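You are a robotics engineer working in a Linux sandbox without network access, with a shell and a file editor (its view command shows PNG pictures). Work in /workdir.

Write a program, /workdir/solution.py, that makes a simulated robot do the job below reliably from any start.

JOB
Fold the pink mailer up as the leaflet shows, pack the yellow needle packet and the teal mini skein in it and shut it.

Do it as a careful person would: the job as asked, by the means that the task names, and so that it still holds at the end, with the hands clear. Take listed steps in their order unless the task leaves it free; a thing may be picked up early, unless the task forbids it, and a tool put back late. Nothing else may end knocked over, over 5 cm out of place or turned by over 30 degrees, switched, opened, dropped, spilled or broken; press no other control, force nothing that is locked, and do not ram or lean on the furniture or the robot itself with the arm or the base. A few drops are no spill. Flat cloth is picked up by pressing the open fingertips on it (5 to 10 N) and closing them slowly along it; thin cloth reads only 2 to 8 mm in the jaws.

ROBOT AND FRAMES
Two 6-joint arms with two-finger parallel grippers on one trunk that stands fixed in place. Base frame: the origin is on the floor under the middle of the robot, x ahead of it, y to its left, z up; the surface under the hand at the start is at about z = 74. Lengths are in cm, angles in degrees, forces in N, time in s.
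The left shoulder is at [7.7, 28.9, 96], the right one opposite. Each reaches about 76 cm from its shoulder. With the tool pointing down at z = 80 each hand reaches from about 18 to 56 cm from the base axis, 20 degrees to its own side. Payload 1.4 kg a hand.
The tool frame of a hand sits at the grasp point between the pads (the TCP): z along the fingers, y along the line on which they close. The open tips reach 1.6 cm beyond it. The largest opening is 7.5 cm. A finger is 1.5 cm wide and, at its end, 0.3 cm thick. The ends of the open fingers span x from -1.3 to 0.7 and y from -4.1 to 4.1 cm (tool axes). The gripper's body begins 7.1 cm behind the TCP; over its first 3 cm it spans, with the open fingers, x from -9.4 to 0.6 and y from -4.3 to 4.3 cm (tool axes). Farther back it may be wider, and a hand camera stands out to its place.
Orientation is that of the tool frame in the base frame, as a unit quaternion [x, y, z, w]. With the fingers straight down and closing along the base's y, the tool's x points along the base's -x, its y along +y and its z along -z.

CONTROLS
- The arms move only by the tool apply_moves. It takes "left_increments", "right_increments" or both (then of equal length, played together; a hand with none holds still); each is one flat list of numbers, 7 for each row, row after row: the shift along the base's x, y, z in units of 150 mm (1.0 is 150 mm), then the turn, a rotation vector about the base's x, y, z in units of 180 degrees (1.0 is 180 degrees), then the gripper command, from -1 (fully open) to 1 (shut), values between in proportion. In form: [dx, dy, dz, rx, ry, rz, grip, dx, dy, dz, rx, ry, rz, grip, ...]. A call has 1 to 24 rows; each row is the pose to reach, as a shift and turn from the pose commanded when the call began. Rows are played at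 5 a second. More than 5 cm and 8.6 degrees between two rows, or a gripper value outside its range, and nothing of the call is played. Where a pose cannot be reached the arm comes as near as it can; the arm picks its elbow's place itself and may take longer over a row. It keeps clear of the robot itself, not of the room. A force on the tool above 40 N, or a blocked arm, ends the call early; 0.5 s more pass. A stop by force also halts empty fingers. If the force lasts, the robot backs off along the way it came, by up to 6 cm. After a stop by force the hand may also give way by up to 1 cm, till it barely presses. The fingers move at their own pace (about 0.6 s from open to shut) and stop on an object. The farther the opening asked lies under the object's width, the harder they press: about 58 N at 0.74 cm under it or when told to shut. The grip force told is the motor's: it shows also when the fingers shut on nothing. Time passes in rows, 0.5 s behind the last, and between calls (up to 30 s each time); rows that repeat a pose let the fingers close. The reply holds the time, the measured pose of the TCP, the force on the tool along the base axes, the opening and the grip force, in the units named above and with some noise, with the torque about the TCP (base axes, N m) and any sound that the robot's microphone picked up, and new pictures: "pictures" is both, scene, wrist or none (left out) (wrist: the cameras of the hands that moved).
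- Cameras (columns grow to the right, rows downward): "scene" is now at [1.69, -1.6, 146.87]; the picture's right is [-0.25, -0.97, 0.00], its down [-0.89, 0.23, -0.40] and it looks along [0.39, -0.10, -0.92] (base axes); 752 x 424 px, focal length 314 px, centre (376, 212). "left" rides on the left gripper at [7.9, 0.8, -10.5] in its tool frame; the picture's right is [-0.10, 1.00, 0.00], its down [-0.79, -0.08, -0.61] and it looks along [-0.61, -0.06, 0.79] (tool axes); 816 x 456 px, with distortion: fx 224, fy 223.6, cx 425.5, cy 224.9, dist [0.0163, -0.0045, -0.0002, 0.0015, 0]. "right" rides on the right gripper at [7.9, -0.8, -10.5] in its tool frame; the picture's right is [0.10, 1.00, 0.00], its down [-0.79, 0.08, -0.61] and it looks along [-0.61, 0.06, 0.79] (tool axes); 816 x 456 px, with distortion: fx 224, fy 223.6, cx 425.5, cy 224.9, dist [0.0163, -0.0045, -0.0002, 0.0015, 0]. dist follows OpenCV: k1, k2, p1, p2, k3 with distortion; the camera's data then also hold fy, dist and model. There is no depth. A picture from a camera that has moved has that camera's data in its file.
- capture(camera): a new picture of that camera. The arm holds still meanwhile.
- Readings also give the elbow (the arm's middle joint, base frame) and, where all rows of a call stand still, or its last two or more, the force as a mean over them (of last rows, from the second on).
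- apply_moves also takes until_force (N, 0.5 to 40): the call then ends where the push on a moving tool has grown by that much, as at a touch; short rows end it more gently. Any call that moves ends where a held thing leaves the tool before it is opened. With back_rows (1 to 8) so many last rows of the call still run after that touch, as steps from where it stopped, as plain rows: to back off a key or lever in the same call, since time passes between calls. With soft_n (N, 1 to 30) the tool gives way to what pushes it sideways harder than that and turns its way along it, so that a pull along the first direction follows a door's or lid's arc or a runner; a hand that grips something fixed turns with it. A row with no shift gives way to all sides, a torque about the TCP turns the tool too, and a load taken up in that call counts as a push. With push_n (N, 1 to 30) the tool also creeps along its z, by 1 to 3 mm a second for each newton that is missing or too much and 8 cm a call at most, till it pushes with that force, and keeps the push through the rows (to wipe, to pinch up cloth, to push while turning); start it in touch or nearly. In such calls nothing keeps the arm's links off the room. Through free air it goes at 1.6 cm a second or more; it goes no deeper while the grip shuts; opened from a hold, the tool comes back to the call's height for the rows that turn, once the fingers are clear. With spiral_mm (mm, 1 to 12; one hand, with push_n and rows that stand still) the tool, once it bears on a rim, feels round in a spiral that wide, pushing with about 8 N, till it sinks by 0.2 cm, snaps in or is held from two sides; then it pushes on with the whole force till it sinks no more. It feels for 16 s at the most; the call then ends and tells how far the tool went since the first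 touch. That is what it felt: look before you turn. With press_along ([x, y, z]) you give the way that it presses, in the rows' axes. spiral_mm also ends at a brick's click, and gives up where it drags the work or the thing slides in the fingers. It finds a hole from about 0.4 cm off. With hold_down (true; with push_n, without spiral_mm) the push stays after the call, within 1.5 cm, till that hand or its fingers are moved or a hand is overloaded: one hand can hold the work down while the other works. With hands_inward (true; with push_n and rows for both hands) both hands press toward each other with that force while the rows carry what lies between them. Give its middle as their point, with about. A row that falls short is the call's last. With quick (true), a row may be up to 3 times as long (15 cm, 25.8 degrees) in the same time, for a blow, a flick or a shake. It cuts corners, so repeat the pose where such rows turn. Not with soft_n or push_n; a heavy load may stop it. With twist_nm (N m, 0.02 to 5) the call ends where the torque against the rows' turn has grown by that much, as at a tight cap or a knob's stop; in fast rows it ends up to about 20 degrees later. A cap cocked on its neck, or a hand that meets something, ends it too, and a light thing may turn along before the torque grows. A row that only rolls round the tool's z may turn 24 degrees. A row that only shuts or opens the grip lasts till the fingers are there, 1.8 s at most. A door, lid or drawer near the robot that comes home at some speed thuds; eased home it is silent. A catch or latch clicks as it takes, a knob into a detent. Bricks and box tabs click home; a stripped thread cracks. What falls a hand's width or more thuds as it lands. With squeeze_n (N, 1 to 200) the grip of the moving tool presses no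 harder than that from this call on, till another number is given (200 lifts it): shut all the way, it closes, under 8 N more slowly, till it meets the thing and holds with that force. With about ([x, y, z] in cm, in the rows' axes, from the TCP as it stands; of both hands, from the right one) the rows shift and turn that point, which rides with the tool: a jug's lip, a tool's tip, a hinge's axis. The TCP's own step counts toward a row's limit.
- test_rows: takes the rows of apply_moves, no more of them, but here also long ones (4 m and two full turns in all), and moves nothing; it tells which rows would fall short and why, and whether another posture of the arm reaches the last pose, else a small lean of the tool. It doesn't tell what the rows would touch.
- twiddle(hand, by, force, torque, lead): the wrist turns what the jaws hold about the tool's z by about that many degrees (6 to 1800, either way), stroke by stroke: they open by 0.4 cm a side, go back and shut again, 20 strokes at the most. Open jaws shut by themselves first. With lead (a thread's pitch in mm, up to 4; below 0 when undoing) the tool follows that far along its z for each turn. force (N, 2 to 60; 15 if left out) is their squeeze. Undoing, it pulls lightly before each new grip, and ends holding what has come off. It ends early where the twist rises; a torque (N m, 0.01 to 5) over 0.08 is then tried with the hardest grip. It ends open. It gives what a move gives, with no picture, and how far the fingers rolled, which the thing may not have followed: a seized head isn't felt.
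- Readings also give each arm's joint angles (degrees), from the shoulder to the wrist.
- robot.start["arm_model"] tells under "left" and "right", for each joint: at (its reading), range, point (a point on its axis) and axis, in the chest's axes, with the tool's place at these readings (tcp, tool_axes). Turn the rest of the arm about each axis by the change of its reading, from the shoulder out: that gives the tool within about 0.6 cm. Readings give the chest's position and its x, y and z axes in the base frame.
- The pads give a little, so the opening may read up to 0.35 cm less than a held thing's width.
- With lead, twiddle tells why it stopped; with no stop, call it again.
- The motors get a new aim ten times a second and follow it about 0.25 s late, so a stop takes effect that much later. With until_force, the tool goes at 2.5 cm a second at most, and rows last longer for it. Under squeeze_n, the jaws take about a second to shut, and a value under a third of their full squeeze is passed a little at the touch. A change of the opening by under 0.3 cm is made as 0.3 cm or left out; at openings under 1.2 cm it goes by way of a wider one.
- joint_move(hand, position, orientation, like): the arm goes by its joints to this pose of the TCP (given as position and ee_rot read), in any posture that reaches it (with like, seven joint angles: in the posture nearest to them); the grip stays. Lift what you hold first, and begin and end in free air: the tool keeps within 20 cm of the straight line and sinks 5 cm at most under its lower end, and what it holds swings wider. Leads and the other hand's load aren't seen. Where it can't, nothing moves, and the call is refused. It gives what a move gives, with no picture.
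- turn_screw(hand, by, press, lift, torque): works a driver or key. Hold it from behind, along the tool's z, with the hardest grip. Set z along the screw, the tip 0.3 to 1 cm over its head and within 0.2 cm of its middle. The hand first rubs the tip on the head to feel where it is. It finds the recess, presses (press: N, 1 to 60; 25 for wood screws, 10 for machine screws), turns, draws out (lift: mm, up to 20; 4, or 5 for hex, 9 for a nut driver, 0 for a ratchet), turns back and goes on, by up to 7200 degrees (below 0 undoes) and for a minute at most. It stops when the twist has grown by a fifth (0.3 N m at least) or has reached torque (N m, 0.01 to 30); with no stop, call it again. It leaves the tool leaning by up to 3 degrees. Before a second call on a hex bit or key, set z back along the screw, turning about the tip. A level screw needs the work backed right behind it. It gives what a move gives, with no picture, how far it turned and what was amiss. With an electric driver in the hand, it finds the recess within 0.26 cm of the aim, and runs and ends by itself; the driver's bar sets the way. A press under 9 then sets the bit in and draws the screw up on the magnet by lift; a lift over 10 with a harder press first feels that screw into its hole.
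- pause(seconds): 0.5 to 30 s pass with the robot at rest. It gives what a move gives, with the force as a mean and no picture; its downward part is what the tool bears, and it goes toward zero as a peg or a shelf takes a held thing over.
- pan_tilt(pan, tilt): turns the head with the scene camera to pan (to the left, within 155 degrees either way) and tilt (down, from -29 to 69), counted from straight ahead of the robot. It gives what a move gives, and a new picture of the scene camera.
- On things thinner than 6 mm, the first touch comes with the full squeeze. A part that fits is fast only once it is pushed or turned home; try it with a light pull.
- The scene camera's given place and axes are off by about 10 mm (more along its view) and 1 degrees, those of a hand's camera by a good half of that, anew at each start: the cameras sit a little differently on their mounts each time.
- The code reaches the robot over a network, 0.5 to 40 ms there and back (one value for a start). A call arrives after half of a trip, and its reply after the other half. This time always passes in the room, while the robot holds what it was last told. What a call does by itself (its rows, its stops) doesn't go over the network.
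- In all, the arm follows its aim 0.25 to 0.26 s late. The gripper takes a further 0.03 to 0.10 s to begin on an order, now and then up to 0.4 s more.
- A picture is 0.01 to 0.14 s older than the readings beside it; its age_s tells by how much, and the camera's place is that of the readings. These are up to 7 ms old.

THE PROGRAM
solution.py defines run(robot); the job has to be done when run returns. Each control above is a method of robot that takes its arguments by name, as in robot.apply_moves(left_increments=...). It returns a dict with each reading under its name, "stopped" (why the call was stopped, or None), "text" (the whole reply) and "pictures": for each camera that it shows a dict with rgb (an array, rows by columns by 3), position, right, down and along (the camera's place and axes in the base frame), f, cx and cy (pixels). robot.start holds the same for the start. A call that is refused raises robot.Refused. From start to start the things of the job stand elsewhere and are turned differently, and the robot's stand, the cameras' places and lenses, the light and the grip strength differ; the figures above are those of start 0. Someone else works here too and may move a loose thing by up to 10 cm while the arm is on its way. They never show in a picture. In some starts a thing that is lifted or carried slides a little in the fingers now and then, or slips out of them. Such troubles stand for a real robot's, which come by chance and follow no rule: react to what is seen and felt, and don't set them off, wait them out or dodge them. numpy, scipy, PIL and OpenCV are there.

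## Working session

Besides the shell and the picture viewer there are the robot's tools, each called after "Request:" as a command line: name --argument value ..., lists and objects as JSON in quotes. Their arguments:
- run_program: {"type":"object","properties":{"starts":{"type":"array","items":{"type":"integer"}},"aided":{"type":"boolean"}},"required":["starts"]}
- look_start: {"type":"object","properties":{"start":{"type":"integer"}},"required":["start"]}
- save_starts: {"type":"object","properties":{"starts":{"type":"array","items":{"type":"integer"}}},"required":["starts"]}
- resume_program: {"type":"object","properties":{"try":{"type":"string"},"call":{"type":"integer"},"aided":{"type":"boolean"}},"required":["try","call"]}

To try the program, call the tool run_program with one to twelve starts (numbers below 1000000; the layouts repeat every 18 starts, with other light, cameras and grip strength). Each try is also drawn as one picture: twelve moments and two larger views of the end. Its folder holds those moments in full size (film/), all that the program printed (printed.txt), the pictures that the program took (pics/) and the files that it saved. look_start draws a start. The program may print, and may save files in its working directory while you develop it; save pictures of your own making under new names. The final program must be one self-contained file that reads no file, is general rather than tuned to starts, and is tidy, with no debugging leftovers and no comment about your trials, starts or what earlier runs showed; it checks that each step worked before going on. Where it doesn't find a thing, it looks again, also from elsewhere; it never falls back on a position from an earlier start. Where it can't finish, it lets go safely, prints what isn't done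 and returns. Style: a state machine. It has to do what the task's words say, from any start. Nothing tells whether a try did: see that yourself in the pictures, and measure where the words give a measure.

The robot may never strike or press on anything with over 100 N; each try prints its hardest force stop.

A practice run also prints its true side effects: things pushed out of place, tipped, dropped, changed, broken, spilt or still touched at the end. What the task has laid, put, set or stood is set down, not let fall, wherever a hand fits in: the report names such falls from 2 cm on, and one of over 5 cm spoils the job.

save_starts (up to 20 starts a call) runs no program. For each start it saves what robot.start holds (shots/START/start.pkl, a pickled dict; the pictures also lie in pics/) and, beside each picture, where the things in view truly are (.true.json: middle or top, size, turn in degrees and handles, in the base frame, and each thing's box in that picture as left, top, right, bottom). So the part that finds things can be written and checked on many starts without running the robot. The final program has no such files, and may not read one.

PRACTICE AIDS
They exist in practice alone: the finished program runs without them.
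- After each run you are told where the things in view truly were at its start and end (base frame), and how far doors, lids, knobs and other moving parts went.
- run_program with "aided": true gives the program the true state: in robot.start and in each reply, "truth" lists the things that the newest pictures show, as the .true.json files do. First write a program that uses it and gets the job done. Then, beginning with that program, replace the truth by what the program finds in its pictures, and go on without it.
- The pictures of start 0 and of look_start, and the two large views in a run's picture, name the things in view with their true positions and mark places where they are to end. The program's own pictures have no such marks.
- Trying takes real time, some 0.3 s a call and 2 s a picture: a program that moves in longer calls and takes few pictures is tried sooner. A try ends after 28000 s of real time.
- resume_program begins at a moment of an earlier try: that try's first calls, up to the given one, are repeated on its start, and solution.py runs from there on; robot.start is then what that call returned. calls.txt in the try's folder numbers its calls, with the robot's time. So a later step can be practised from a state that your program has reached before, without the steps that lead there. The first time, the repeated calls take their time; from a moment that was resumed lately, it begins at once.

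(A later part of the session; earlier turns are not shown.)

```bash
cd /workdir && sed -n 520,705p job.py
```

```text
        self.move(**{side: [at(u + 5, enter, 11), at(u, enter, 3.5), at(u, v, 2)]})
        self.exits[side] = [[at(u, v, .8), at(u, v, 2), at(u, v - 1, 5)], at(u + 5, -1, 11)]
        self.move(step=.3, **{side: at(u, v, .7)})
        self.bear_down(side, at(u, v, .45), 16)

    def hold_tray(self, side, x, y=0):
        """Grips the front wall, slides the tray to this place and presses it down."""
        def at(width, z=3.2, force=0):
            return self.on(side, (2.6, -5.9, z), attitude(90, 42, 0), width, (0, 0, -force))

        beside = self.on(side, (13, -8, 11), attitude(60, 35, 0), 4)
        self.move(**{side: [beside, at(4, 10)]})
        self.glance(side)
        self.move(step=1.5, **{side: at(4)})
        self.move(squeeze=200, **{side: at(0)})
        if y or not self.stands_at(x, 1, 3):
            self.belief.place(x, y, SQUARE, .4, 1.5)
            self.move(step=1.5, **{side: at(0)})
        self.exits[side] = [[at(0), at(4)], at(4, 10)]
        self.move(**{side: at(0, force=10)})

    def hold_side_wall(self, side):
        """Pins the tray to the table with the fingertips in the corner between a side wall's top and the wing."""
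        def at(u, z):
            return self.on(side, (u, -3.5, z), attitude(0, 32, 10), 0)

        self.move(**{side: [at(16, 13), at(11, 9)]})
        self.glance(side)
        self.exits[side] = [[at(8.4, 7), at(11, 9)], at(16, 13)]
        self.move(step=.4, **{side: [at(8.3, 7.4), at(8.3, 6.2)]})
        self.bear_down(side, at(8.3, 6.5), 18)
        if self.reading[side + '_force'][2] < 10 or self.miss(side)[2] < -1.5:
            raise Trouble('the fingertips are not on the side wall')

    def shift(self, x):
        self.hold_tray('left', x)

    def feel_table(self, side, pose, tip=TIP):
        """The height at which this fingertip just clears the table."""
        self.move(step=.6, **{side: [pose, pose.moved(force=(0, 0, -4))]})
        now = self.pose(side)
        return (now.p + now.R @ (tip * [1, -SIGN[side], 1]))[2] - TABLE + .2

    def load_on_other_finger(self, side):
        """How much of the downward push goes through the finger that is not meant to bear it."""
        R, tip = self.pose(side).R, self.arms[side].aim.tip
        moment = 100 * np.array(self.reading[side + '_wrist_torque']) - np.cross(R @ tip, self.reading[side + '_force'])
        lever = np.cross(R[:, 1] * -2 * tip[1], [0, 0, 1])
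        return moment @ lever / (lever @ lever)

    def pinch_up(self, side, crease, away, length, R, finger, top, squeeze=14, press=24, behind=.7):
        """Lifts a flat panel's edge: one finger pins the card behind the crease, the other closes on the edge."""
        away = np.array([*away, 0.])
        anchor, axis = np.array([*crease, .4]) - behind * away, np.cross(away, [0, 0, 1])

        def at(angle, width=None, force=0, height=0):
            edge = length * np.array(cos_sin(angle)) + [behind, -CARD]
            tilted = spin(axis * np.degrees(np.arctan2(edge[1], edge[0]))) @ R
            tip = fingertip(finger, width or np.linalg.norm(edge) - .15)
            return self.on(side, anchor + [0, 0, height], tilted, width or 3, (0, 0, -force), tip)

        self.move(**{side: [at(0, 7.5, height=8), at(0, 7.5, height=2.3)]})
        self.glance(side)
        self.move(step=.5, **{side: at(.5, 7.5, height=.3)})
        for start in np.arange(.5, 5):
            anchor[2] += self.bear_down(side, at(start, 7.5), press)
            if self.load_on_other_finger(side) < 4:
                break
        self.move(step=.5, squeeze=squeeze, **{side: at(start, force=press)})
        self.move(step=.4, **{side: [at(angle, force=press + 2) for angle in np.linspace(start, top, 7)[1:]]})
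        self.wait(12)
        pose = self.arms[side].aim
        self.move(squeeze=200, **{side: pose.moved((0, 0, .2), 7.5)})
        self.move(**{side: pose.moved((0, 0, 4), 7.5)})

    # ------------------------------------------------------------ back and front wall

    def lift_back(self):
        """Slides a finger under the lid's right wing and swings lid and back wall up by it."""
        self.foresee({'back': 45, 'lid': 1, 'right wing': 13}, {'back': 0, 'lid': 0, 'right wing': 10})
        lower, R = fingertip(-1, 7.5), turn(2, -12) @ attitude(0, 66)

        def flat(u, z):
            return self.on('right', (u, 18.7, z), R, 7.5, tip=lower)

        def swung(angle, u, force=2.3):
            c, s = cos_sin(angle)
            return self.on('right', (u, 5.9 + 13 * c, 13 * s), turn(0, angle / 2) @ R, 7.5,
                           (0, -force * s, force * c), lower)

        if self.belief.angle('right wing') < 8 or self.tries['lift_back',] > 2:
            self.pinch_up('right', (8.2, 19), (1, 0), 5.48, attitude(0, 0, 28), 1, 35, behind=.9)
        self.move(right=flat(17, 4))
        self.hold_base('left', 2, 0, attitude(75, 26, 20))
        floor = self.feel_table('right', flat(15.5, .6), lower)
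        self.move(step=.7, right=[flat(15, floor), flat(11.2, floor)])
        self.move(step=1.5, right=[swung(4, 10, 1.5), swung(10, 8.5), *(swung(lid, 8) for lid in range(27, 96, 17))])
        self.wait(5)
        self.move(step=1.5, right=[swung(80, 8, 0), swung(60, 8, 0), swung(42, 9, 0), swung(42, 18, 0)])

    def set_back(self):
        """Takes the back wall by its ear, draws the blank away from the robot and overfolds the wall."""
        self.foresee({'back': 82, 'lid': 0, 'right back ear': 0}, {'back': 55, 'lid': 0, 'right back ear': 0})
        now = self.belief.angle('back')

        def at(angle, lean=None, width=0, out=0, force=0):
            R, (c, s) = attitude(-90, 30, (lean or angle) - 90), cos_sin(angle)
            return self.on('right', [12.2, 5.9 + 3.5 * c, .15 + 3.5 * s] - out * R[:, 2], R, width, (0, 0, -force))

        lean = max(now, 68)
        self.move(right=[self.on('right', (24, 6, 13), attitude(-10, 35, 5), 5), at(now, lean, 5, 8)])
        self.glance('right')
        self.move(step=1, right=at(now, lean, 5))
        self.move(squeeze=200, right=at(max(now, 55), lean))
        self.move(right=at(max(now, 72)))
        self.belief.place(WALLS_X, 0, SQUARE, 1, 3)
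        self.move(step=1, right=at(85))
        self.move(step=1, right=[at(angle, force=2) for angle in (100, 120, 135, 144)])
        self.wait(20)
        self.move(step=1, right=[at(angle) for angle in (120, 100, 82)])
        self.move(right=[at(82, width=4), at(82, width=4, out=8), self.on('right', (24, 2, 13), attitude(-30, 25, 5))])

    def raise_front(self):
        """Slides a finger under the front wall's edge and overfolds the wall."""
        self.foresee({'front': 84}, {'front': 45}, {'front': 9})
        now = self.belief.angle('front')

        def at(angle, force, gap=0):
            ahead, inward = np.interp(angle, (10, 50), (38, 45)), np.interp(angle, (20, 110), (8, 38))
            depth, width = np.interp(angle, (50, 100), (.7, 1.1)), np.interp(angle, (60, 130), (2.2, 1.3))
            (c, s), (along, up) = cos_sin(angle), cos_sin(max(angle, 90 - ahead))
            normal = np.array([0, up, along])
            point = [6, -5.9 - 6.26 * c + depth * along - gap, .15 + 6.26 * s - depth * up] - .3 * normal
            point[2] = max(point[2], floor)
            return self.on('right', point, attitude(90, inward, ahead), width, force * normal, fingertip(1, width))

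        def holder(push):
            return pinned.moved(force=pinned.force - push * self.belief.frame()[1][:, 1])

        floor, start = .7, max(now, 9)
        if now < 14:
            self.move(right=self.on('right', (10, -8, 10), attitude(60, 20), 7.5))
            self.pinch_up('right', (6, -5.9), (0, -1), 6.26, attitude(90, 25), -1, 28, 19, 26, .75)
        self.move(right=at(9, 0, 1).moved((0, 0, 3 + start / 10), 2.2))
        self.hold_base('left', -3, 2, attitude(90, 35, 2), enter=-4)
        pinned, floor = self.arms['left'].aim, self.feel_table('right', at(9, 0, 1), fingertip(1, 2.2))
        self.move(step=.7, right=at(9, 0, 1))
        self.move(step=.5, right=at(9, 3), left=holder(1))
        self.move(step=.8, right=[at(angle, 5.5) for angle in (13, 20, *range(30, 141, 10))], left=holder(2))
        self.wait(15)
        self.move(step=1, right=[at(angle, 0) for angle in range(140, 59, -20)], left=holder(0))
        self.move(right=self.arms['right'].aim.moved((-1, 0, 3)))

    # ------------------------------------------------------------ ears and side walls

    def fold_ears(self, side):
        """Pushes the two ears of one side round from behind, well past the right angle."""
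        ears = {1: side + ' back ear', -1: side + ' front ear'}
        walls = {wall: min(self.belief.angle(wall), 76) for wall in ('front', 'back')}
        self.foresee(*({ears[1]: back, ears[-1]: front, **walls} for back, front in ((85, 85), (85, 0), (0, 85))))

        def at(end, angle, force=0, shift=(0, 0, 0)):
            c, s = cos_sin(angle)
            ahead = np.interp(angle, (0, 140), (0, 25) if end > 0 else (22, -8))
            inward = np.interp(angle, (0, 60), (40, 30)) if end > 0 else 30
            radius = np.interp(angle, (-16, 30), (4.2, 3.5))
            point = np.add([9 + radius * c + .5 * s, end * (6.3 - radius * s + .5 * c), 2.3], shift)
            return self.on(side, point, attitude(-75, inward, ahead), 0, (-force * s, -force * c * end, 0))

        self.hold_base(OTHER[side], 2, .5)
        for end, ear in ears.items():
            if self.belief.angle(ear) > 60:
                continue
            if end > 0:
                self.move(**{side: [at(end, -26, shift=(8, -4, 7)), at(end, -26, shift=(5, 0, 1))]})
            else:
                self.move(**{side: at(end, -16, shift=(0, 0, 6))})
            self.move(step=1.5, **{side: at(end, -26 if end > 0 else -16)})
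            self.move(step=.8, **{side: [at(end, angle, 2) for angle in (15, 30, 45, 60, 75, 90, 110, 125, 143)]})
            self.wait(10)
            self.move(step=1.2, **{side: [at(end, angle) for angle in (120, 100, 80, 55)]})
            self.move(**{side: at(end, 55, shift=(2, 0, 6))})

    def square_up(self):
        """Pulls back and front wall upright by two ears, so that the side walls will roll over the ears."""
        self.foresee({'back': 84, 'front': 84})
```

```bash
cd /workdir && cat lib2.py
```

```text
from lib1 import *

# ---------------------------------------------------------------- seeing

CAMERA_AT = {side: np.array([7.9, 0.8 * s, -10.45]) for side, s in SIGN.items()}
FINGER_ENDS = np.array([[0.55, 3.93, 1.6], [0.55, -3.93, 1.6]])
TABLE_TINT = np.array([.14, 0., .16])
ITEMS = {'skein': np.array([8.4, 3.3, 3.3]), 'packet': np.array([8.5, 2.4, 1.7])}
PLAN_X, PLAN_Y = np.meshgrid(np.arange(0, 90, .5), np.arange(-70, 70, .5), indexing='ij')


def pick(image, pixels):
    pixels = np.atleast_2d(pixels).astype('f4')
    flat = pixels.reshape(len(pixels), -1, 2)
    values = cv2.remap(image, flat[..., 0], flat[..., 1], cv2.INTER_LINEAR, borderMode=cv2.BORDER_REPLICATE)
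    return values.reshape(pixels.shape[:-1] + image.shape[2:])


def read_pose(reading, side):
    return np.array(reading[side + '_position'], float), Rot.from_quat(reading[side + '_ee_rot']).as_matrix()


def white_balance(rgb):
    """Channel gains that give the table, the bluest large surface in view, its usual tint."""
    pixels = cv2.resize(np.asarray(rgb), None, fx=.125, fy=.125, interpolation=cv2.INTER_AREA).reshape(-1, 3) + 1.
    pixels = pixels[pixels.min(1) > .45 * np.quantile(pixels[:, 1], .8)]
    tint = np.log(pixels / pixels[:, 1:2])
    lilac = tint[:, 2] + .3 * tint[:, 0]
    mode = tint[np.argsort(lilac)[int(.95 * len(lilac))]]
    for _ in range(6):
        mode = np.median(tint[abs(tint - mode).max(1) < .06], 0)
    return np.exp(TABLE_TINT - mode).astype('f4')


def climb(score, x, units, steps=(4, 2, 1, .5)):
    """Pattern search: moves x by multiples of the rows of units for as long as the score grows."""
    best = score(x)
    for step in steps:
        for _ in range(6):
            before = best
            for move in units * step:
                for trial in (x + move, x - move):
                    value = score(trial)
                    if value > best:
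                        best, x = value, trial
                        break
            if best == before:
                break
    return best, x


class View:
    """One picture, with its lens, the readings that go with it, and its pixels sorted by colour."""

    def __init__(self, camera, picture, reading, gains):
        self.camera, self.rgb = camera, np.asarray(picture['rgb'])
        self.position = np.array(picture['position'], float)
        self.axes = Rot.from_matrix(np.c_[picture['right'], picture['down'], picture['along']]).as_matrix()
        self.focal = np.array([picture['f'], picture.get('fy', picture['f'])], float)
        self.centre = np.array([picture['cx'], picture['cy']], float)
        self.dist = np.array(picture.get('dist', np.zeros(5)), float)
        self.joints = {side: inverse(side, *read_pose(reading, side)) for side in SIGN}
        if camera in SIGN:
            self.mount = read_pose(reading, camera)[1].T @ self.axes
        self.smooth = cv2.GaussianBlur(self.rgb.astype('f4') * gains, (0, 0), 0.7)
        red, green, blue = cv2.split(self.smooth)
        self.pink = red - 1.05 * blue - np.maximum(green - blue, 0)
        self.redness = np.log((red + 4) / (green + 4))
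        red, green, blue = cv2.split(cv2.GaussianBlur(self.smooth, (0, 0), 0.8) + 1)
        warm, cool, lit = np.log(red / green), np.log(blue / green), np.maximum(red, green) > 22
        self.colours = {'card': lit & (warm > .25) & (cool > -.16) & (warm - cool > .2),
                        'table': lit & (warm > .05) & (warm < .27) & (cool > .085) & (cool < .28),
                        'skein': lit & (warm < -.3) & (cool > -.3) & (cool < .15),
                        'packet': lit & (warm > .08) & (warm < .4) & (cool < -.4)}
        self.evidence, self.screened = {}, 0

    def project(self, points, eye, axes):
        local = (points - eye) @ axes
        depth = np.maximum(local[..., 2], 1e-3)
        x, y = np.clip(local[..., 0] / depth, -2.6, 2.6), np.clip(local[..., 1] / depth, -2.6, 2.6)
        k1, k2, p1, p2, k3 = self.dist
        r = x * x + y * y
        gain = 1 + r * (k1 + r * (k2 + r * k3))
        bent = [x * gain + 2 * p1 * x * y + p2 * (r + 2 * x * x), y * gain + p1 * (r + 2 * y * y) + 2 * p2 * x * y]
        return np.stack(bent, -1) * self.focal + self.centre

    def sees(self, points, eye, axes, border=4):
        local, pixels = (points - eye) @ axes, self.project(points, eye, axes)
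        size = np.array(self.rgb.shape[1::-1])
        ahead = (local[..., 2] > 2) & (np.linalg.norm(local[..., :2], axis=-1) < 2.4 * local[..., 2])
        return ahead & np.all((pixels > border) & (pixels < size - 1 - border), -1)

    def silhouette(self, polygons, eye, axes):
        """The mask, at half size, that these polygons in space cover."""
        pixels = self.project(np.concatenate(polygons), eye, axes)
        pixels = np.round((pixels - .5) * 4).astype(np.int32)
        mask, first = np.zeros(np.array(self.rgb.shape[:2]) // 2, np.uint8), 0
        for polygon in polygons:
            cv2.fillPoly(mask, [pixels[first:first + len(polygon)]], 1, shift=3)
            first += len(polygon)
        return mask

    def support(self, colour, polygons, eye, axes, middle):
        """How well a thing of this shape covers its colour and spares the background, in square cm."""
        if colour not in self.evidence:
            against = self.colours['table'] | self.colours['card']
            weight = np.where(self.colours[colour], 1, np.where(against, -1, -.4 * (self.smooth[..., 1] > 70)))
            weight = cv2.resize(weight.astype('f4'), None, fx=.5, fy=.5, interpolation=cv2.INTER_AREA)
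            self.evidence[colour] = np.where(self.screened, np.maximum(weight, 0), weight)
        mask = self.silhouette(polygons, eye, axes)
        covered = cv2.mean(self.evidence[colour], mask)[0] * cv2.countNonZero(mask)
        return covered * (2 * np.linalg.norm(middle - eye) / self.focal[0]) ** 2

    def plan(self, mask, eye, axes, height=0.):
        """A mask as seen from straight above, on the grid PLAN_X, PLAN_Y, if all lay this high over the table."""
        points = np.stack([PLAN_X, PLAN_Y, np.full(PLAN_X.shape, TABLE + height)], -1)
        return pick(mask.astype('f4'), self.project(points, eye, axes)) * self.sees(points, eye, axes, 1)


def item_frame(name, place):
    """The middle and the axes of an item that lies or leans at x, y, yaw, pitch."""
    R = turn(2, place[2]) @ turn(1, -place[3])
    return np.array([place[0], place[1], TABLE + abs(R[2]) @ ITEMS[name] / 2]), R


def item_faces(name, place):
    """Polygons that together cover the item: a box's faces, or a barrel's sections."""
    if name == 'skein':
        section = np.array([(x, r * s, 0) for s in (1, -1) for x, r in ((-1, .6), (-.4, 1), (.4, 1), (1, .6))[::s]])
        faces = [section @ turn(0, angle) for angle in range(0, 180, 30)]
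    else:
        ring = np.array([[-1, -1], [1, -1], [1, 1], [-1, 1]])
        faces = [np.insert(ring, axis, sign, 1) for axis in range(3) for sign in (-1, 1)]
    middle, R = item_frame(name, place)
    return [middle + (face * ITEMS[name] / 2) @ R.T for face in faces]


def item_support(name, place, sights):
    faces = item_faces(name, place)
    return sum(view.support(name, faces, eye, axes, faces[0][0]) for view, eye, axes in sights)


def find_item(name, sights, pitch=0):
    """The item's place from (view, eye, axes) triples, lying flat or leaning by about pitch; None if none shows it."""
    places, height = [], item_frame(name, (0, 0, 0, pitch))[0][2] - TABLE
    for view, eye, axes in sights:
        plan = view.plan(view.colours[name], eye, axes, height)
        peak = np.unravel_index(cv2.GaussianBlur(plan, (0, 0), 5).argmax(), plan.shape)
        blob = (plan > .5) & (np.hypot(PLAN_X - PLAN_X[peak], PLAN_Y - PLAN_Y[peak]) < 9)
        if blob.sum() > 1.3 * ITEMS[name][0] * ITEMS[name][1]:
            places += [np.array([PLAN_X[blob].mean(), PLAN_Y[blob].mean(), yaw, pitch])
                       for yaw in range(-90, 270 if pitch else 90, 15)]

    def score(place):
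        return item_support(name, place, sights)

    return climb(score, max(places, key=score), np.diag([.2, .2, 2., 2.])[:4 if pitch else 3])[1] if places else None


def best_offset(score, response, steps):
    """Where along each line the response peaks, nearest to where the score is highest."""
    row, k = np.arange(len(score)), np.clip(score.argmax(1), 1, len(steps) - 2)
    for _ in range(3):
        k = k + (response[row, k + 1] > response[row, k]) - 1 * (response[row, k - 1] > response[row, k])
        k = np.clip(k, 1, len(steps) - 2)
    a, b, c = response[row, k - 1], response[row, k], response[row, k + 1]
    return steps[k] + .5 * np.clip((a - c) / (2 * np.minimum(a - 2 * b + c, -1e-6)), -1, 1)


def seek_border(view, pixels, normal, scale, reach):
    """Along each normal, the nearest place where pink gives way to a lit background; and whether there is one."""
    steps = np.arange(-reach - 3, reach + 3.1, .5)
    line = pixels[:, None] + steps[None, :, None] * normal[:, None]
    pink, red = pick(view.pink, line), pick(view.smooth, line)[:, :-12, 0]
    drop, inside, outside, steps = pink[:, 4:-8] - pink[:, 8:-4], pink[:, :-12], pink[:, 12:], steps[6:-6]
    edge = (inside > .18 * red) & (outside < .5 * inside) & (inside > 12)
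    score = np.where(edge, drop / np.maximum(inside, 10), 0) * np.exp(-.5 * (steps / reach) ** 2)
    found = pixels + best_offset(score, drop, steps)[:, None] * normal
    blue = pick(view.smooth, found[:, None] + np.c_[0 * scale - 3, 4 + .5 * scale][..., None] * normal[:, None])[..., 2]
    return found, (score.max(1) > .25) & (blue[:, 1] > .85 * blue[:, 0])


def seek_cut(view, pixels, normal, scale, reach):
    """Along each normal, the nearest pale line with pink on both sides; and whether there is one."""
    steps, along = np.arange(-reach, reach + .1, .5), normal[:, ::-1] * [1, -1] * scale[:, None]
    line, aside = pixels[:, None] + steps[None, :, None] * normal[:, None], (normal.T * (2 + .2 * scale)).T[:, None]
    first, middle, second = (np.mean([pick(view.redness, line + k * aside + shift * along[:, None])
                                      for shift in (-.3, -.15, 0, .15, .3)], 0) for k in (-1, 0, 1))
    around = np.minimum(first, second)
    score = np.where(around > .26, 1 - middle / np.maximum(around, .26), 0) * np.exp(-.5 * (steps / reach) ** 2)
    return pixels + best_offset(score, -middle, steps)[:, None] * normal, score.max(1) > .2


def match_outline(view, eye, axes, angles, reach):
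    """Pairs outline points with edges in the picture: rim indices, which are cut faces, pixels, normals."""
    points, middle, outward, face = rim_points(eye, angles)
    folded, sight, rows = fold(angles), unit(eye - middle), []
    free = np.isinf(cast(eye, middle + .45 * outward, *folded)).all(0)
    bare = RIM_CUT & (np.sum(sight * outward, 1) > .3) & (cast(eye, middle + .15 * outward, *folded).min(0) > .99)
    for cut, where, wanted, seek in ((False, points, free, seek_border), (True, middle, bare & ~free, seek_cut)):
        i = np.flatnonzero(wanted & view.sees(where, eye, axes))
        if len(i):
            pixels = view.project(where[i], eye, axes)
            along = view.project(where[i] + .05 * np.cross(face[i], outward[i]), eye, axes) - pixels
            normal = unit(np.c_[along[:, 1], -along[:, 0]])
            normal[np.sum(normal * (view.project(where[i] + .05 * outward[i], eye, axes) - pixels), 1) < 0] *= -1
            found, keep = seek(view, pixels, normal, view.focal[0] / ((where[i] - eye) @ axes)[:, 2], reach)
            rows += list(np.c_[i, np.full(len(i), cut), found, normal][keep])
    rows = np.reshape(rows, (-1, 6))
    return rows[:, 0].astype(int), rows[:, 1:2] > 0, rows[:, 2:4], rows[:, 4:]


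def find_finger_ends(views):
    """Pixels of the two open fingers' ends: they stay dark while the background changes between views."""
    view = views[0]
    bright = np.sort([v.rgb.mean(2) for v in views], 0)[round(.8 * (len(views) - 1))].astype('f4')
    ends = []
    for guess in view.project(FINGER_ENDS, CAMERA_AT[view.camera], view.mount):
        x, y = guess.astype(int) - 30
        patch = cv2.resize(bright[y:y + 80, x:x + 60], None, fx=4, fy=4, interpolation=cv2.INTER_CUBIC)
        level = cv2.threshold(np.clip(patch, 0, 255).astype('u1'), 0, 1, cv2.THRESH_OTSU)[0]
        for _ in range(2):
            labels = cv2.connectedComponents((patch < level).astype('u1'))[1]
            rows, columns = np.nonzero(labels == np.bincount(labels[-1][labels[-1] > 0], minlength=2).argmax())
            top = rows.min()
            middle = columns[rows < top + 10].mean()
            above = patch[max(top - 24, 0):max(top - 12, 1), max(int(middle) - 10, 0):int(middle) + 10]
            level = (np.median(patch[rows, columns][rows < top + 60]) + np.median(above)) / 2
        ends.append([x + (middle + .5) / 4 - .5, y + top / 4 - .5])
    return np.array(ends)


class Belief:
    """Kalman estimate of the arms' joint offsets, the cameras' mounts, and the mailer's pose and fold angles."""

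    OFFSETS = {'left': slice(0, 6), 'right': slice(6, 12)}
    MOUNT = {'left': slice(12, 18), 'right': slice(18, 24), 'scene': slice(24, 30)}
    SHIFT = {'left': slice(30, 33), 'right': slice(33, 36)}
    POSE, ANGLES = slice(36, 42), slice(42, 42 + len(PANELS))
    BACKLASH = np.array([.1, .12, .1, .15, .2, .3])

    def __init__(self):
        self.x = np.zeros(self.ANGLES.stop)
        self.x[self.POSE] = [40, 0, TABLE, 0, 0, -90]
        spread = ([1.2, 1, 1, 3, 3, 3] * 2 + [.5] * 12 + [1, 1, 1.5, 1, 1, 1]
                  + [.5] * 6 + [20, 20, .05, .05, .05, 90] + [.02] * len(PANELS))
        link = np.eye(len(self.x))
        for side, s in SIGN.items():
            p, _, points, axes = chain(side, inverse(side, np.array([35, 10 * s, 85.]), DOWN))
            link[self.SHIFT[side], self.OFFSETS[side]] = -np.radians(np.cross(axes, p - points)).T
        self.cov = link @ np.diag(np.square(spread)) @ link.T

    def reset(self, k, value, spread):
        self.x[k], self.cov[k, :], self.cov[:, k] = value, 0, 0
        self.cov[k, k] = spread ** 2

    def expect(self, panel, angle, spread):
        self.reset(self.ANGLES.start + PANEL[panel], angle, spread)

    def place(self, x, y, yaw, spread, spread_yaw):
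        for k, value, s in ((0, x, spread), (1, y, spread), (5, yaw, spread_yaw)):
            self.reset(self.POSE.start + k, value, s)

    def loosen(self, spread, spread_yaw):
        for k, s in ((0, spread), (1, spread), (5, spread_yaw)):
            self.cov[self.POSE.start + k, self.POSE.start + k] += s ** 2

    def unsettle(self, spread):
        """Allows for a small change in the panels that have been bent and are not locked."""
        for k in range(self.ANGLES.start, self.ANGLES.stop):
            if self.cov[k, k] > .01:
                self.cov[k, k] += spread ** 2

    def angle(self, panel):
        return self.x[self.ANGLES][PANEL[panel]]

    def frame(self, x=None):
        pose = (self.x if x is None else x)[self.POSE]
        return pose[:3].copy(), spin([pose[3], pose[4], 0]) @ turn(2, pose[5])

    def camera(self, view, x=None, lash=np.zeros(6)):
        """The camera's true place and axes in the base frame."""
        x = self.x if x is None else x
        mount = x[self.MOUNT[view.camera]]
        if view.camera == 'scene':
            return view.position + view.axes @ (mount[:3] + .1 * lash[:3]), view.axes @ spin(mount[3:] + .1 * lash[3:])
        p, R = forward(view.camera, view.joints[view.camera] + x[self.OFFSETS[view.camera]] + lash)
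        p = p + x[self.SHIFT[view.camera]]
        return p + R @ (CAMERA_AT[view.camera] + mount[:3]), R @ spin(mount[3:]) @ view.mount

    def eye(self, view, x=None, lash=np.zeros(6)):
        """The camera's place and axes in the mailer frame."""
        (origin, frame), (p, R) = self.frame(x), self.camera(view, x, lash)
        return frame.T @ (p - origin), frame.T @ R

    def learn_finger_ends(self, views):
        view, seen = views[0], find_finger_ends(views).ravel()
        k = self.MOUNT[view.camera]

        def predict(mount):
            return view.project(FINGER_ENDS, CAMERA_AT[view.camera] + mount[:3], spin(mount[3:]) @ view.mount).ravel()

        x = self.x.copy()
        for _ in range(3):
            slope = np.zeros((4, len(x)))
            slope[:, k] = np.array([(predict(x[k] + 1e-3 * e) - predict(x[k])) / 1e-3 for e in np.eye(6)]).T
            gain = self.cov @ slope.T @ np.linalg.inv(slope @ self.cov @ slope.T + .6 ** 2 * np.eye(4))
            x = self.x + gain @ (seen - predict(x[k]) + slope @ (x - self.x))
        self.x, self.cov = x, self.cov - gain @ slope @ self.cov

    def linearise(self, view, x, lash, i, cut, found, normal):
        """Distances of the matched edges from the predicted outline, and their slopes over state and backlash."""
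        eye, axes = self.eye(view, x, lash)
        angles = x[self.ANGLES]

        def outline(angles):
            return np.where(cut, *rim_points(eye, angles, i)[1::-1])

        def miss(points, eye, axes):
            return np.sum((view.project(points, eye, axes) - found) * normal, 1)

        points = outline(angles)
        error, full = miss(points, eye, axes), np.r_[x, lash]
        slope = np.zeros((len(i), len(full)))
        used = np.r_[self.MOUNT[view.camera], self.POSE, len(x):len(full)]
        if view.camera in SIGN:
            used = np.r_[used, self.OFFSETS[view.camera], self.SHIFT[view.camera]]
        for k, step in zip(used, 1e-3 * np.eye(len(full))[used]):
            moved = full + step
            slope[:, k] = (miss(points, *self.eye(view, moved[:-6], moved[-6:])) - error) / 1e-3
        for k in np.flatnonzero(np.diag(self.cov)[self.ANGLES] > .01):
            bent = outline(angles + 1e-2 * np.eye(len(angles))[k])
            slope[:, self.ANGLES.start + k] = np.clip((miss(bent, eye, axes) - error) / 1e-2, -20, 20)
        return error, slope

    def fit(self, views, reaches, start=None):
        """Fits the outline in the views: state, covariance, and the number of edge points that agree."""
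        n = len(self.x)
        prior = np.diag(np.r_[np.zeros(n), np.tile(self.BACKLASH ** -2, len(views))])
        prior[:n, :n] = np.linalg.inv(self.cov)
        mean = np.r_[self.x, np.zeros(6 * len(views))]
        state = mean.copy()
        if start is not None:
            state[:n] = start
        for reach in reaches:
            slots = [np.r_[:n, n + 6 * j:n + 6 * j + 6] for j in range(len(views))]
            matches = [match_outline(view, *self.eye(view, state[:n], state[slot[n:]]), state[self.ANGLES], reach)
                       for view, slot in zip(views, slots)]
            scale = max(.6, reach / 4)
            for _ in range(2):
                info, pull, agree = prior.copy(), prior @ (state - mean), 0
                for view, slot, match in zip(views, slots, matches):
                    if len(match[0]):
                        error, slope = self.linearise(view, state[:n], state[slot[n:]], *match)
                        weight = (1 + (error / scale) ** 2) ** -2 / (2 * scale) ** 2
                        info[np.ix_(slot, slot)] += slope.T @ (slope * weight[:, None])
                        pull[slot] += slope.T @ (weight * error)
                        agree += int(np.sum(abs(error) < 1.2))
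                state = state - np.linalg.solve(info, pull)
        return state[:n], np.linalg.inv(info)[:n, :n], agree

    def update(self, views, reaches=(8, 5, 3, 3), start=None):
        for side in SIGN:
            for block, spread in ((self.SHIFT[side], .04), (self.OFFSETS[side], .03)):
                self.cov[block, block] += spread ** 2 * np.eye(block.stop - block.start)
        self.x, self.cov, agree = self.fit(views, reaches, start)
        return agree

    def polygons(self, x=None):
        """The panels' outlines in the base frame."""
        origin, frame = self.frame(x)
        return [origin + corners @ frame.T for corners in panel_corners((self.x if x is None else x)[self.ANGLES])]

    def sight(self, view):
        """The view with its camera's place and axes; notes where walls that face the camera screen the tray's floor."""
        (eye, axes), (origin, frame), polygons = self.camera(view), self.frame(), self.polygons()
        u, v, _ = (eye - origin) @ frame
        facing = {'front': v < -6, 'right outer': u > 9, 'right top': u > 9, 'left outer': u < -9, 'left top': u < -9}
        walls = [polygons[PANEL[panel]] for panel in facing if facing[panel] and self.angle(panel) > 60]
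        view.screened = view.silhouette(walls, eye, axes) if walls else 0
        return view, eye, axes

    def misfit(self, view, x=None):
        """The share of the mailer's silhouette that shows table, or that card next to it sticks out by."""
        mask = view.silhouette(self.polygons(x), *self.camera(view, x))
        inner, outer, around = (cv2.morphologyEx(mask, kind, np.ones((size, size), 'u1')) > 0 for kind, size in
                                ((cv2.MORPH_ERODE, 3), (cv2.MORPH_DILATE, 3), (cv2.MORPH_DILATE, 13)))
        table, card = (view.colours[colour][:2 * len(mask):2, :2 * len(mask.T):2] for colour in ('table', 'card'))
        if np.sum(card & inner) < .1 * inner.sum():
            return 1.
        return (np.sum(table & inner) + np.sum(card & around & ~outer)) / max(inner.sum(), 1)

    def flap_is_tucked(self, views):
        """Whether the front wall's cut edge shows under a lowered lid, as it does if the flap hangs behind it."""
        angles, count = self.x[self.ANGLES].copy(), 0
        angles[PANEL['flap']] = 120
        for view in views:
            i, cut, _, _ = match_outline(view, *self.eye(view), angles, 3)
            count += np.sum(cut[:, 0] & (RIM_PANEL[i] == PANEL['front']) & (abs(RIM_POINT[i, 0]) < 7))
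        return self.angle('lid') > 62 and count > 2.4 * len(views)

    def locate(self, view):
        """Searches the whole table for the mailer as it is thought to be folded."""
        eye, axes = self.camera(view)
        seen = view.plan(view.colours['card'], eye, axes) - view.plan(view.colours['table'], eye, axes)
        seen = cv2.copyMakeBorder(seen, 50, 50, 50, 50, cv2.BORDER_CONSTANT)
        trial, best = self.x.copy(), (-np.inf,)
        trial[self.POSE][:2] = 40, 0
        for yaw in range(-180, 180, 5):
            trial[self.POSE][5] = yaw
            mask = cv2.resize(view.silhouette(self.polygons(trial), eye, axes), None, fx=2, fy=2)
            overlap = cv2.matchTemplate(seen, view.plan(mask, eye, axes), cv2.TM_CCORR)
            _, value, _, (column, row) = cv2.minMaxLoc(overlap)
            best = max(best, (value, 40 + (row - 50) / 2, (column - 50) / 2, wrap(yaw + 90) - 90))
        self.place(*best[1:], 1, 3)

    def aim_cameras(self, views):
        """The estimate moved, within its spread, to where the silhouettes in these views fit best."""
        def sights(x):
            return [self.eye(view, x) for view in views]

        now = sights(self.x)
        slope = np.array([np.concatenate([np.r_[moved[0] - eye, 20 * np.radians(between(axes, moved[1]))]
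                                          for (eye, axes), moved in zip(now, sights(self.x + step))])
                          for step in 1e-3 * np.eye(len(self.x))]).T / 1e-3
        variance, directions = np.linalg.eigh(slope @ self.cov @ slope.T)
        units = (self.cov @ slope.T @ directions[:, -9:] / np.sqrt(variance[-9:])).T[::-1]

        def score(z):
            x = self.x + z @ units
            polygons, middle = self.polygons(x), self.frame(x)[0]
            return sum(view.support('card', polygons, *self.camera(view, x), middle) for view in views) - z @ z

        return self.x + climb(score, np.zeros(len(units)), np.eye(len(units)), (1, .5, .25, .12))[1] @ units

    def calibrate(self, views):
        """Learns a hand's and its camera's errors from its views of the flat blank; tells whether all then fit."""
        self.learn_finger_ends(views)
        return self.update(views, (12, 8, 5, 3, 3), self.aim_cameras(views)) > 80 * len(views)

    def fit_silhouette(self, views, outcome):
        """Takes on an outcome (panel: angle) and adjusts it and the pose to the views; tells how well it fits."""
        cameras, middle = [self.camera(view) for view in views], self.frame()[0]
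        expected, free = self.x.copy(), [self.ANGLES.start + PANEL[panel] for panel in outcome]
        expected[free] = list(outcome.values())

        def score(x):
            polygons = self.polygons(x)
            return (sum(view.support('card', polygons, *camera, middle) for view, camera in zip(views, cameras))
                    - .15 * np.sum(abs(x - expected)[free]))

        units = np.eye(len(expected))[[*(self.POSE.start + np.array([0, 1, 5])), *free]]
        value, x = climb(score, expected, units * np.c_[[.25, .25, 1] + [3] * len(free)])
        self.place(*x[self.POSE][[0, 1, 5]], .5, 1.5)
        for panel in outcome:
            self.expect(panel, x[self.ANGLES][PANEL[panel]], 4)
        return value

    def choose(self, views, outcomes):
        """Takes on the outcome that silhouettes and edges bear out best."""
        trials = [copy.deepcopy(self) for _ in outcomes]
        values = np.array([trial.fit_silhouette(views, outcome) for trial, outcome in zip(trials, outcomes)])
        for k in np.flatnonzero(values > values.max() - 60):
            values[k] += trials[k].update(views, (12, 8, 5, 3, 3))
        self.x, self.cov = trials[values.argmax()].x, trials[values.argmax()].cov
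```

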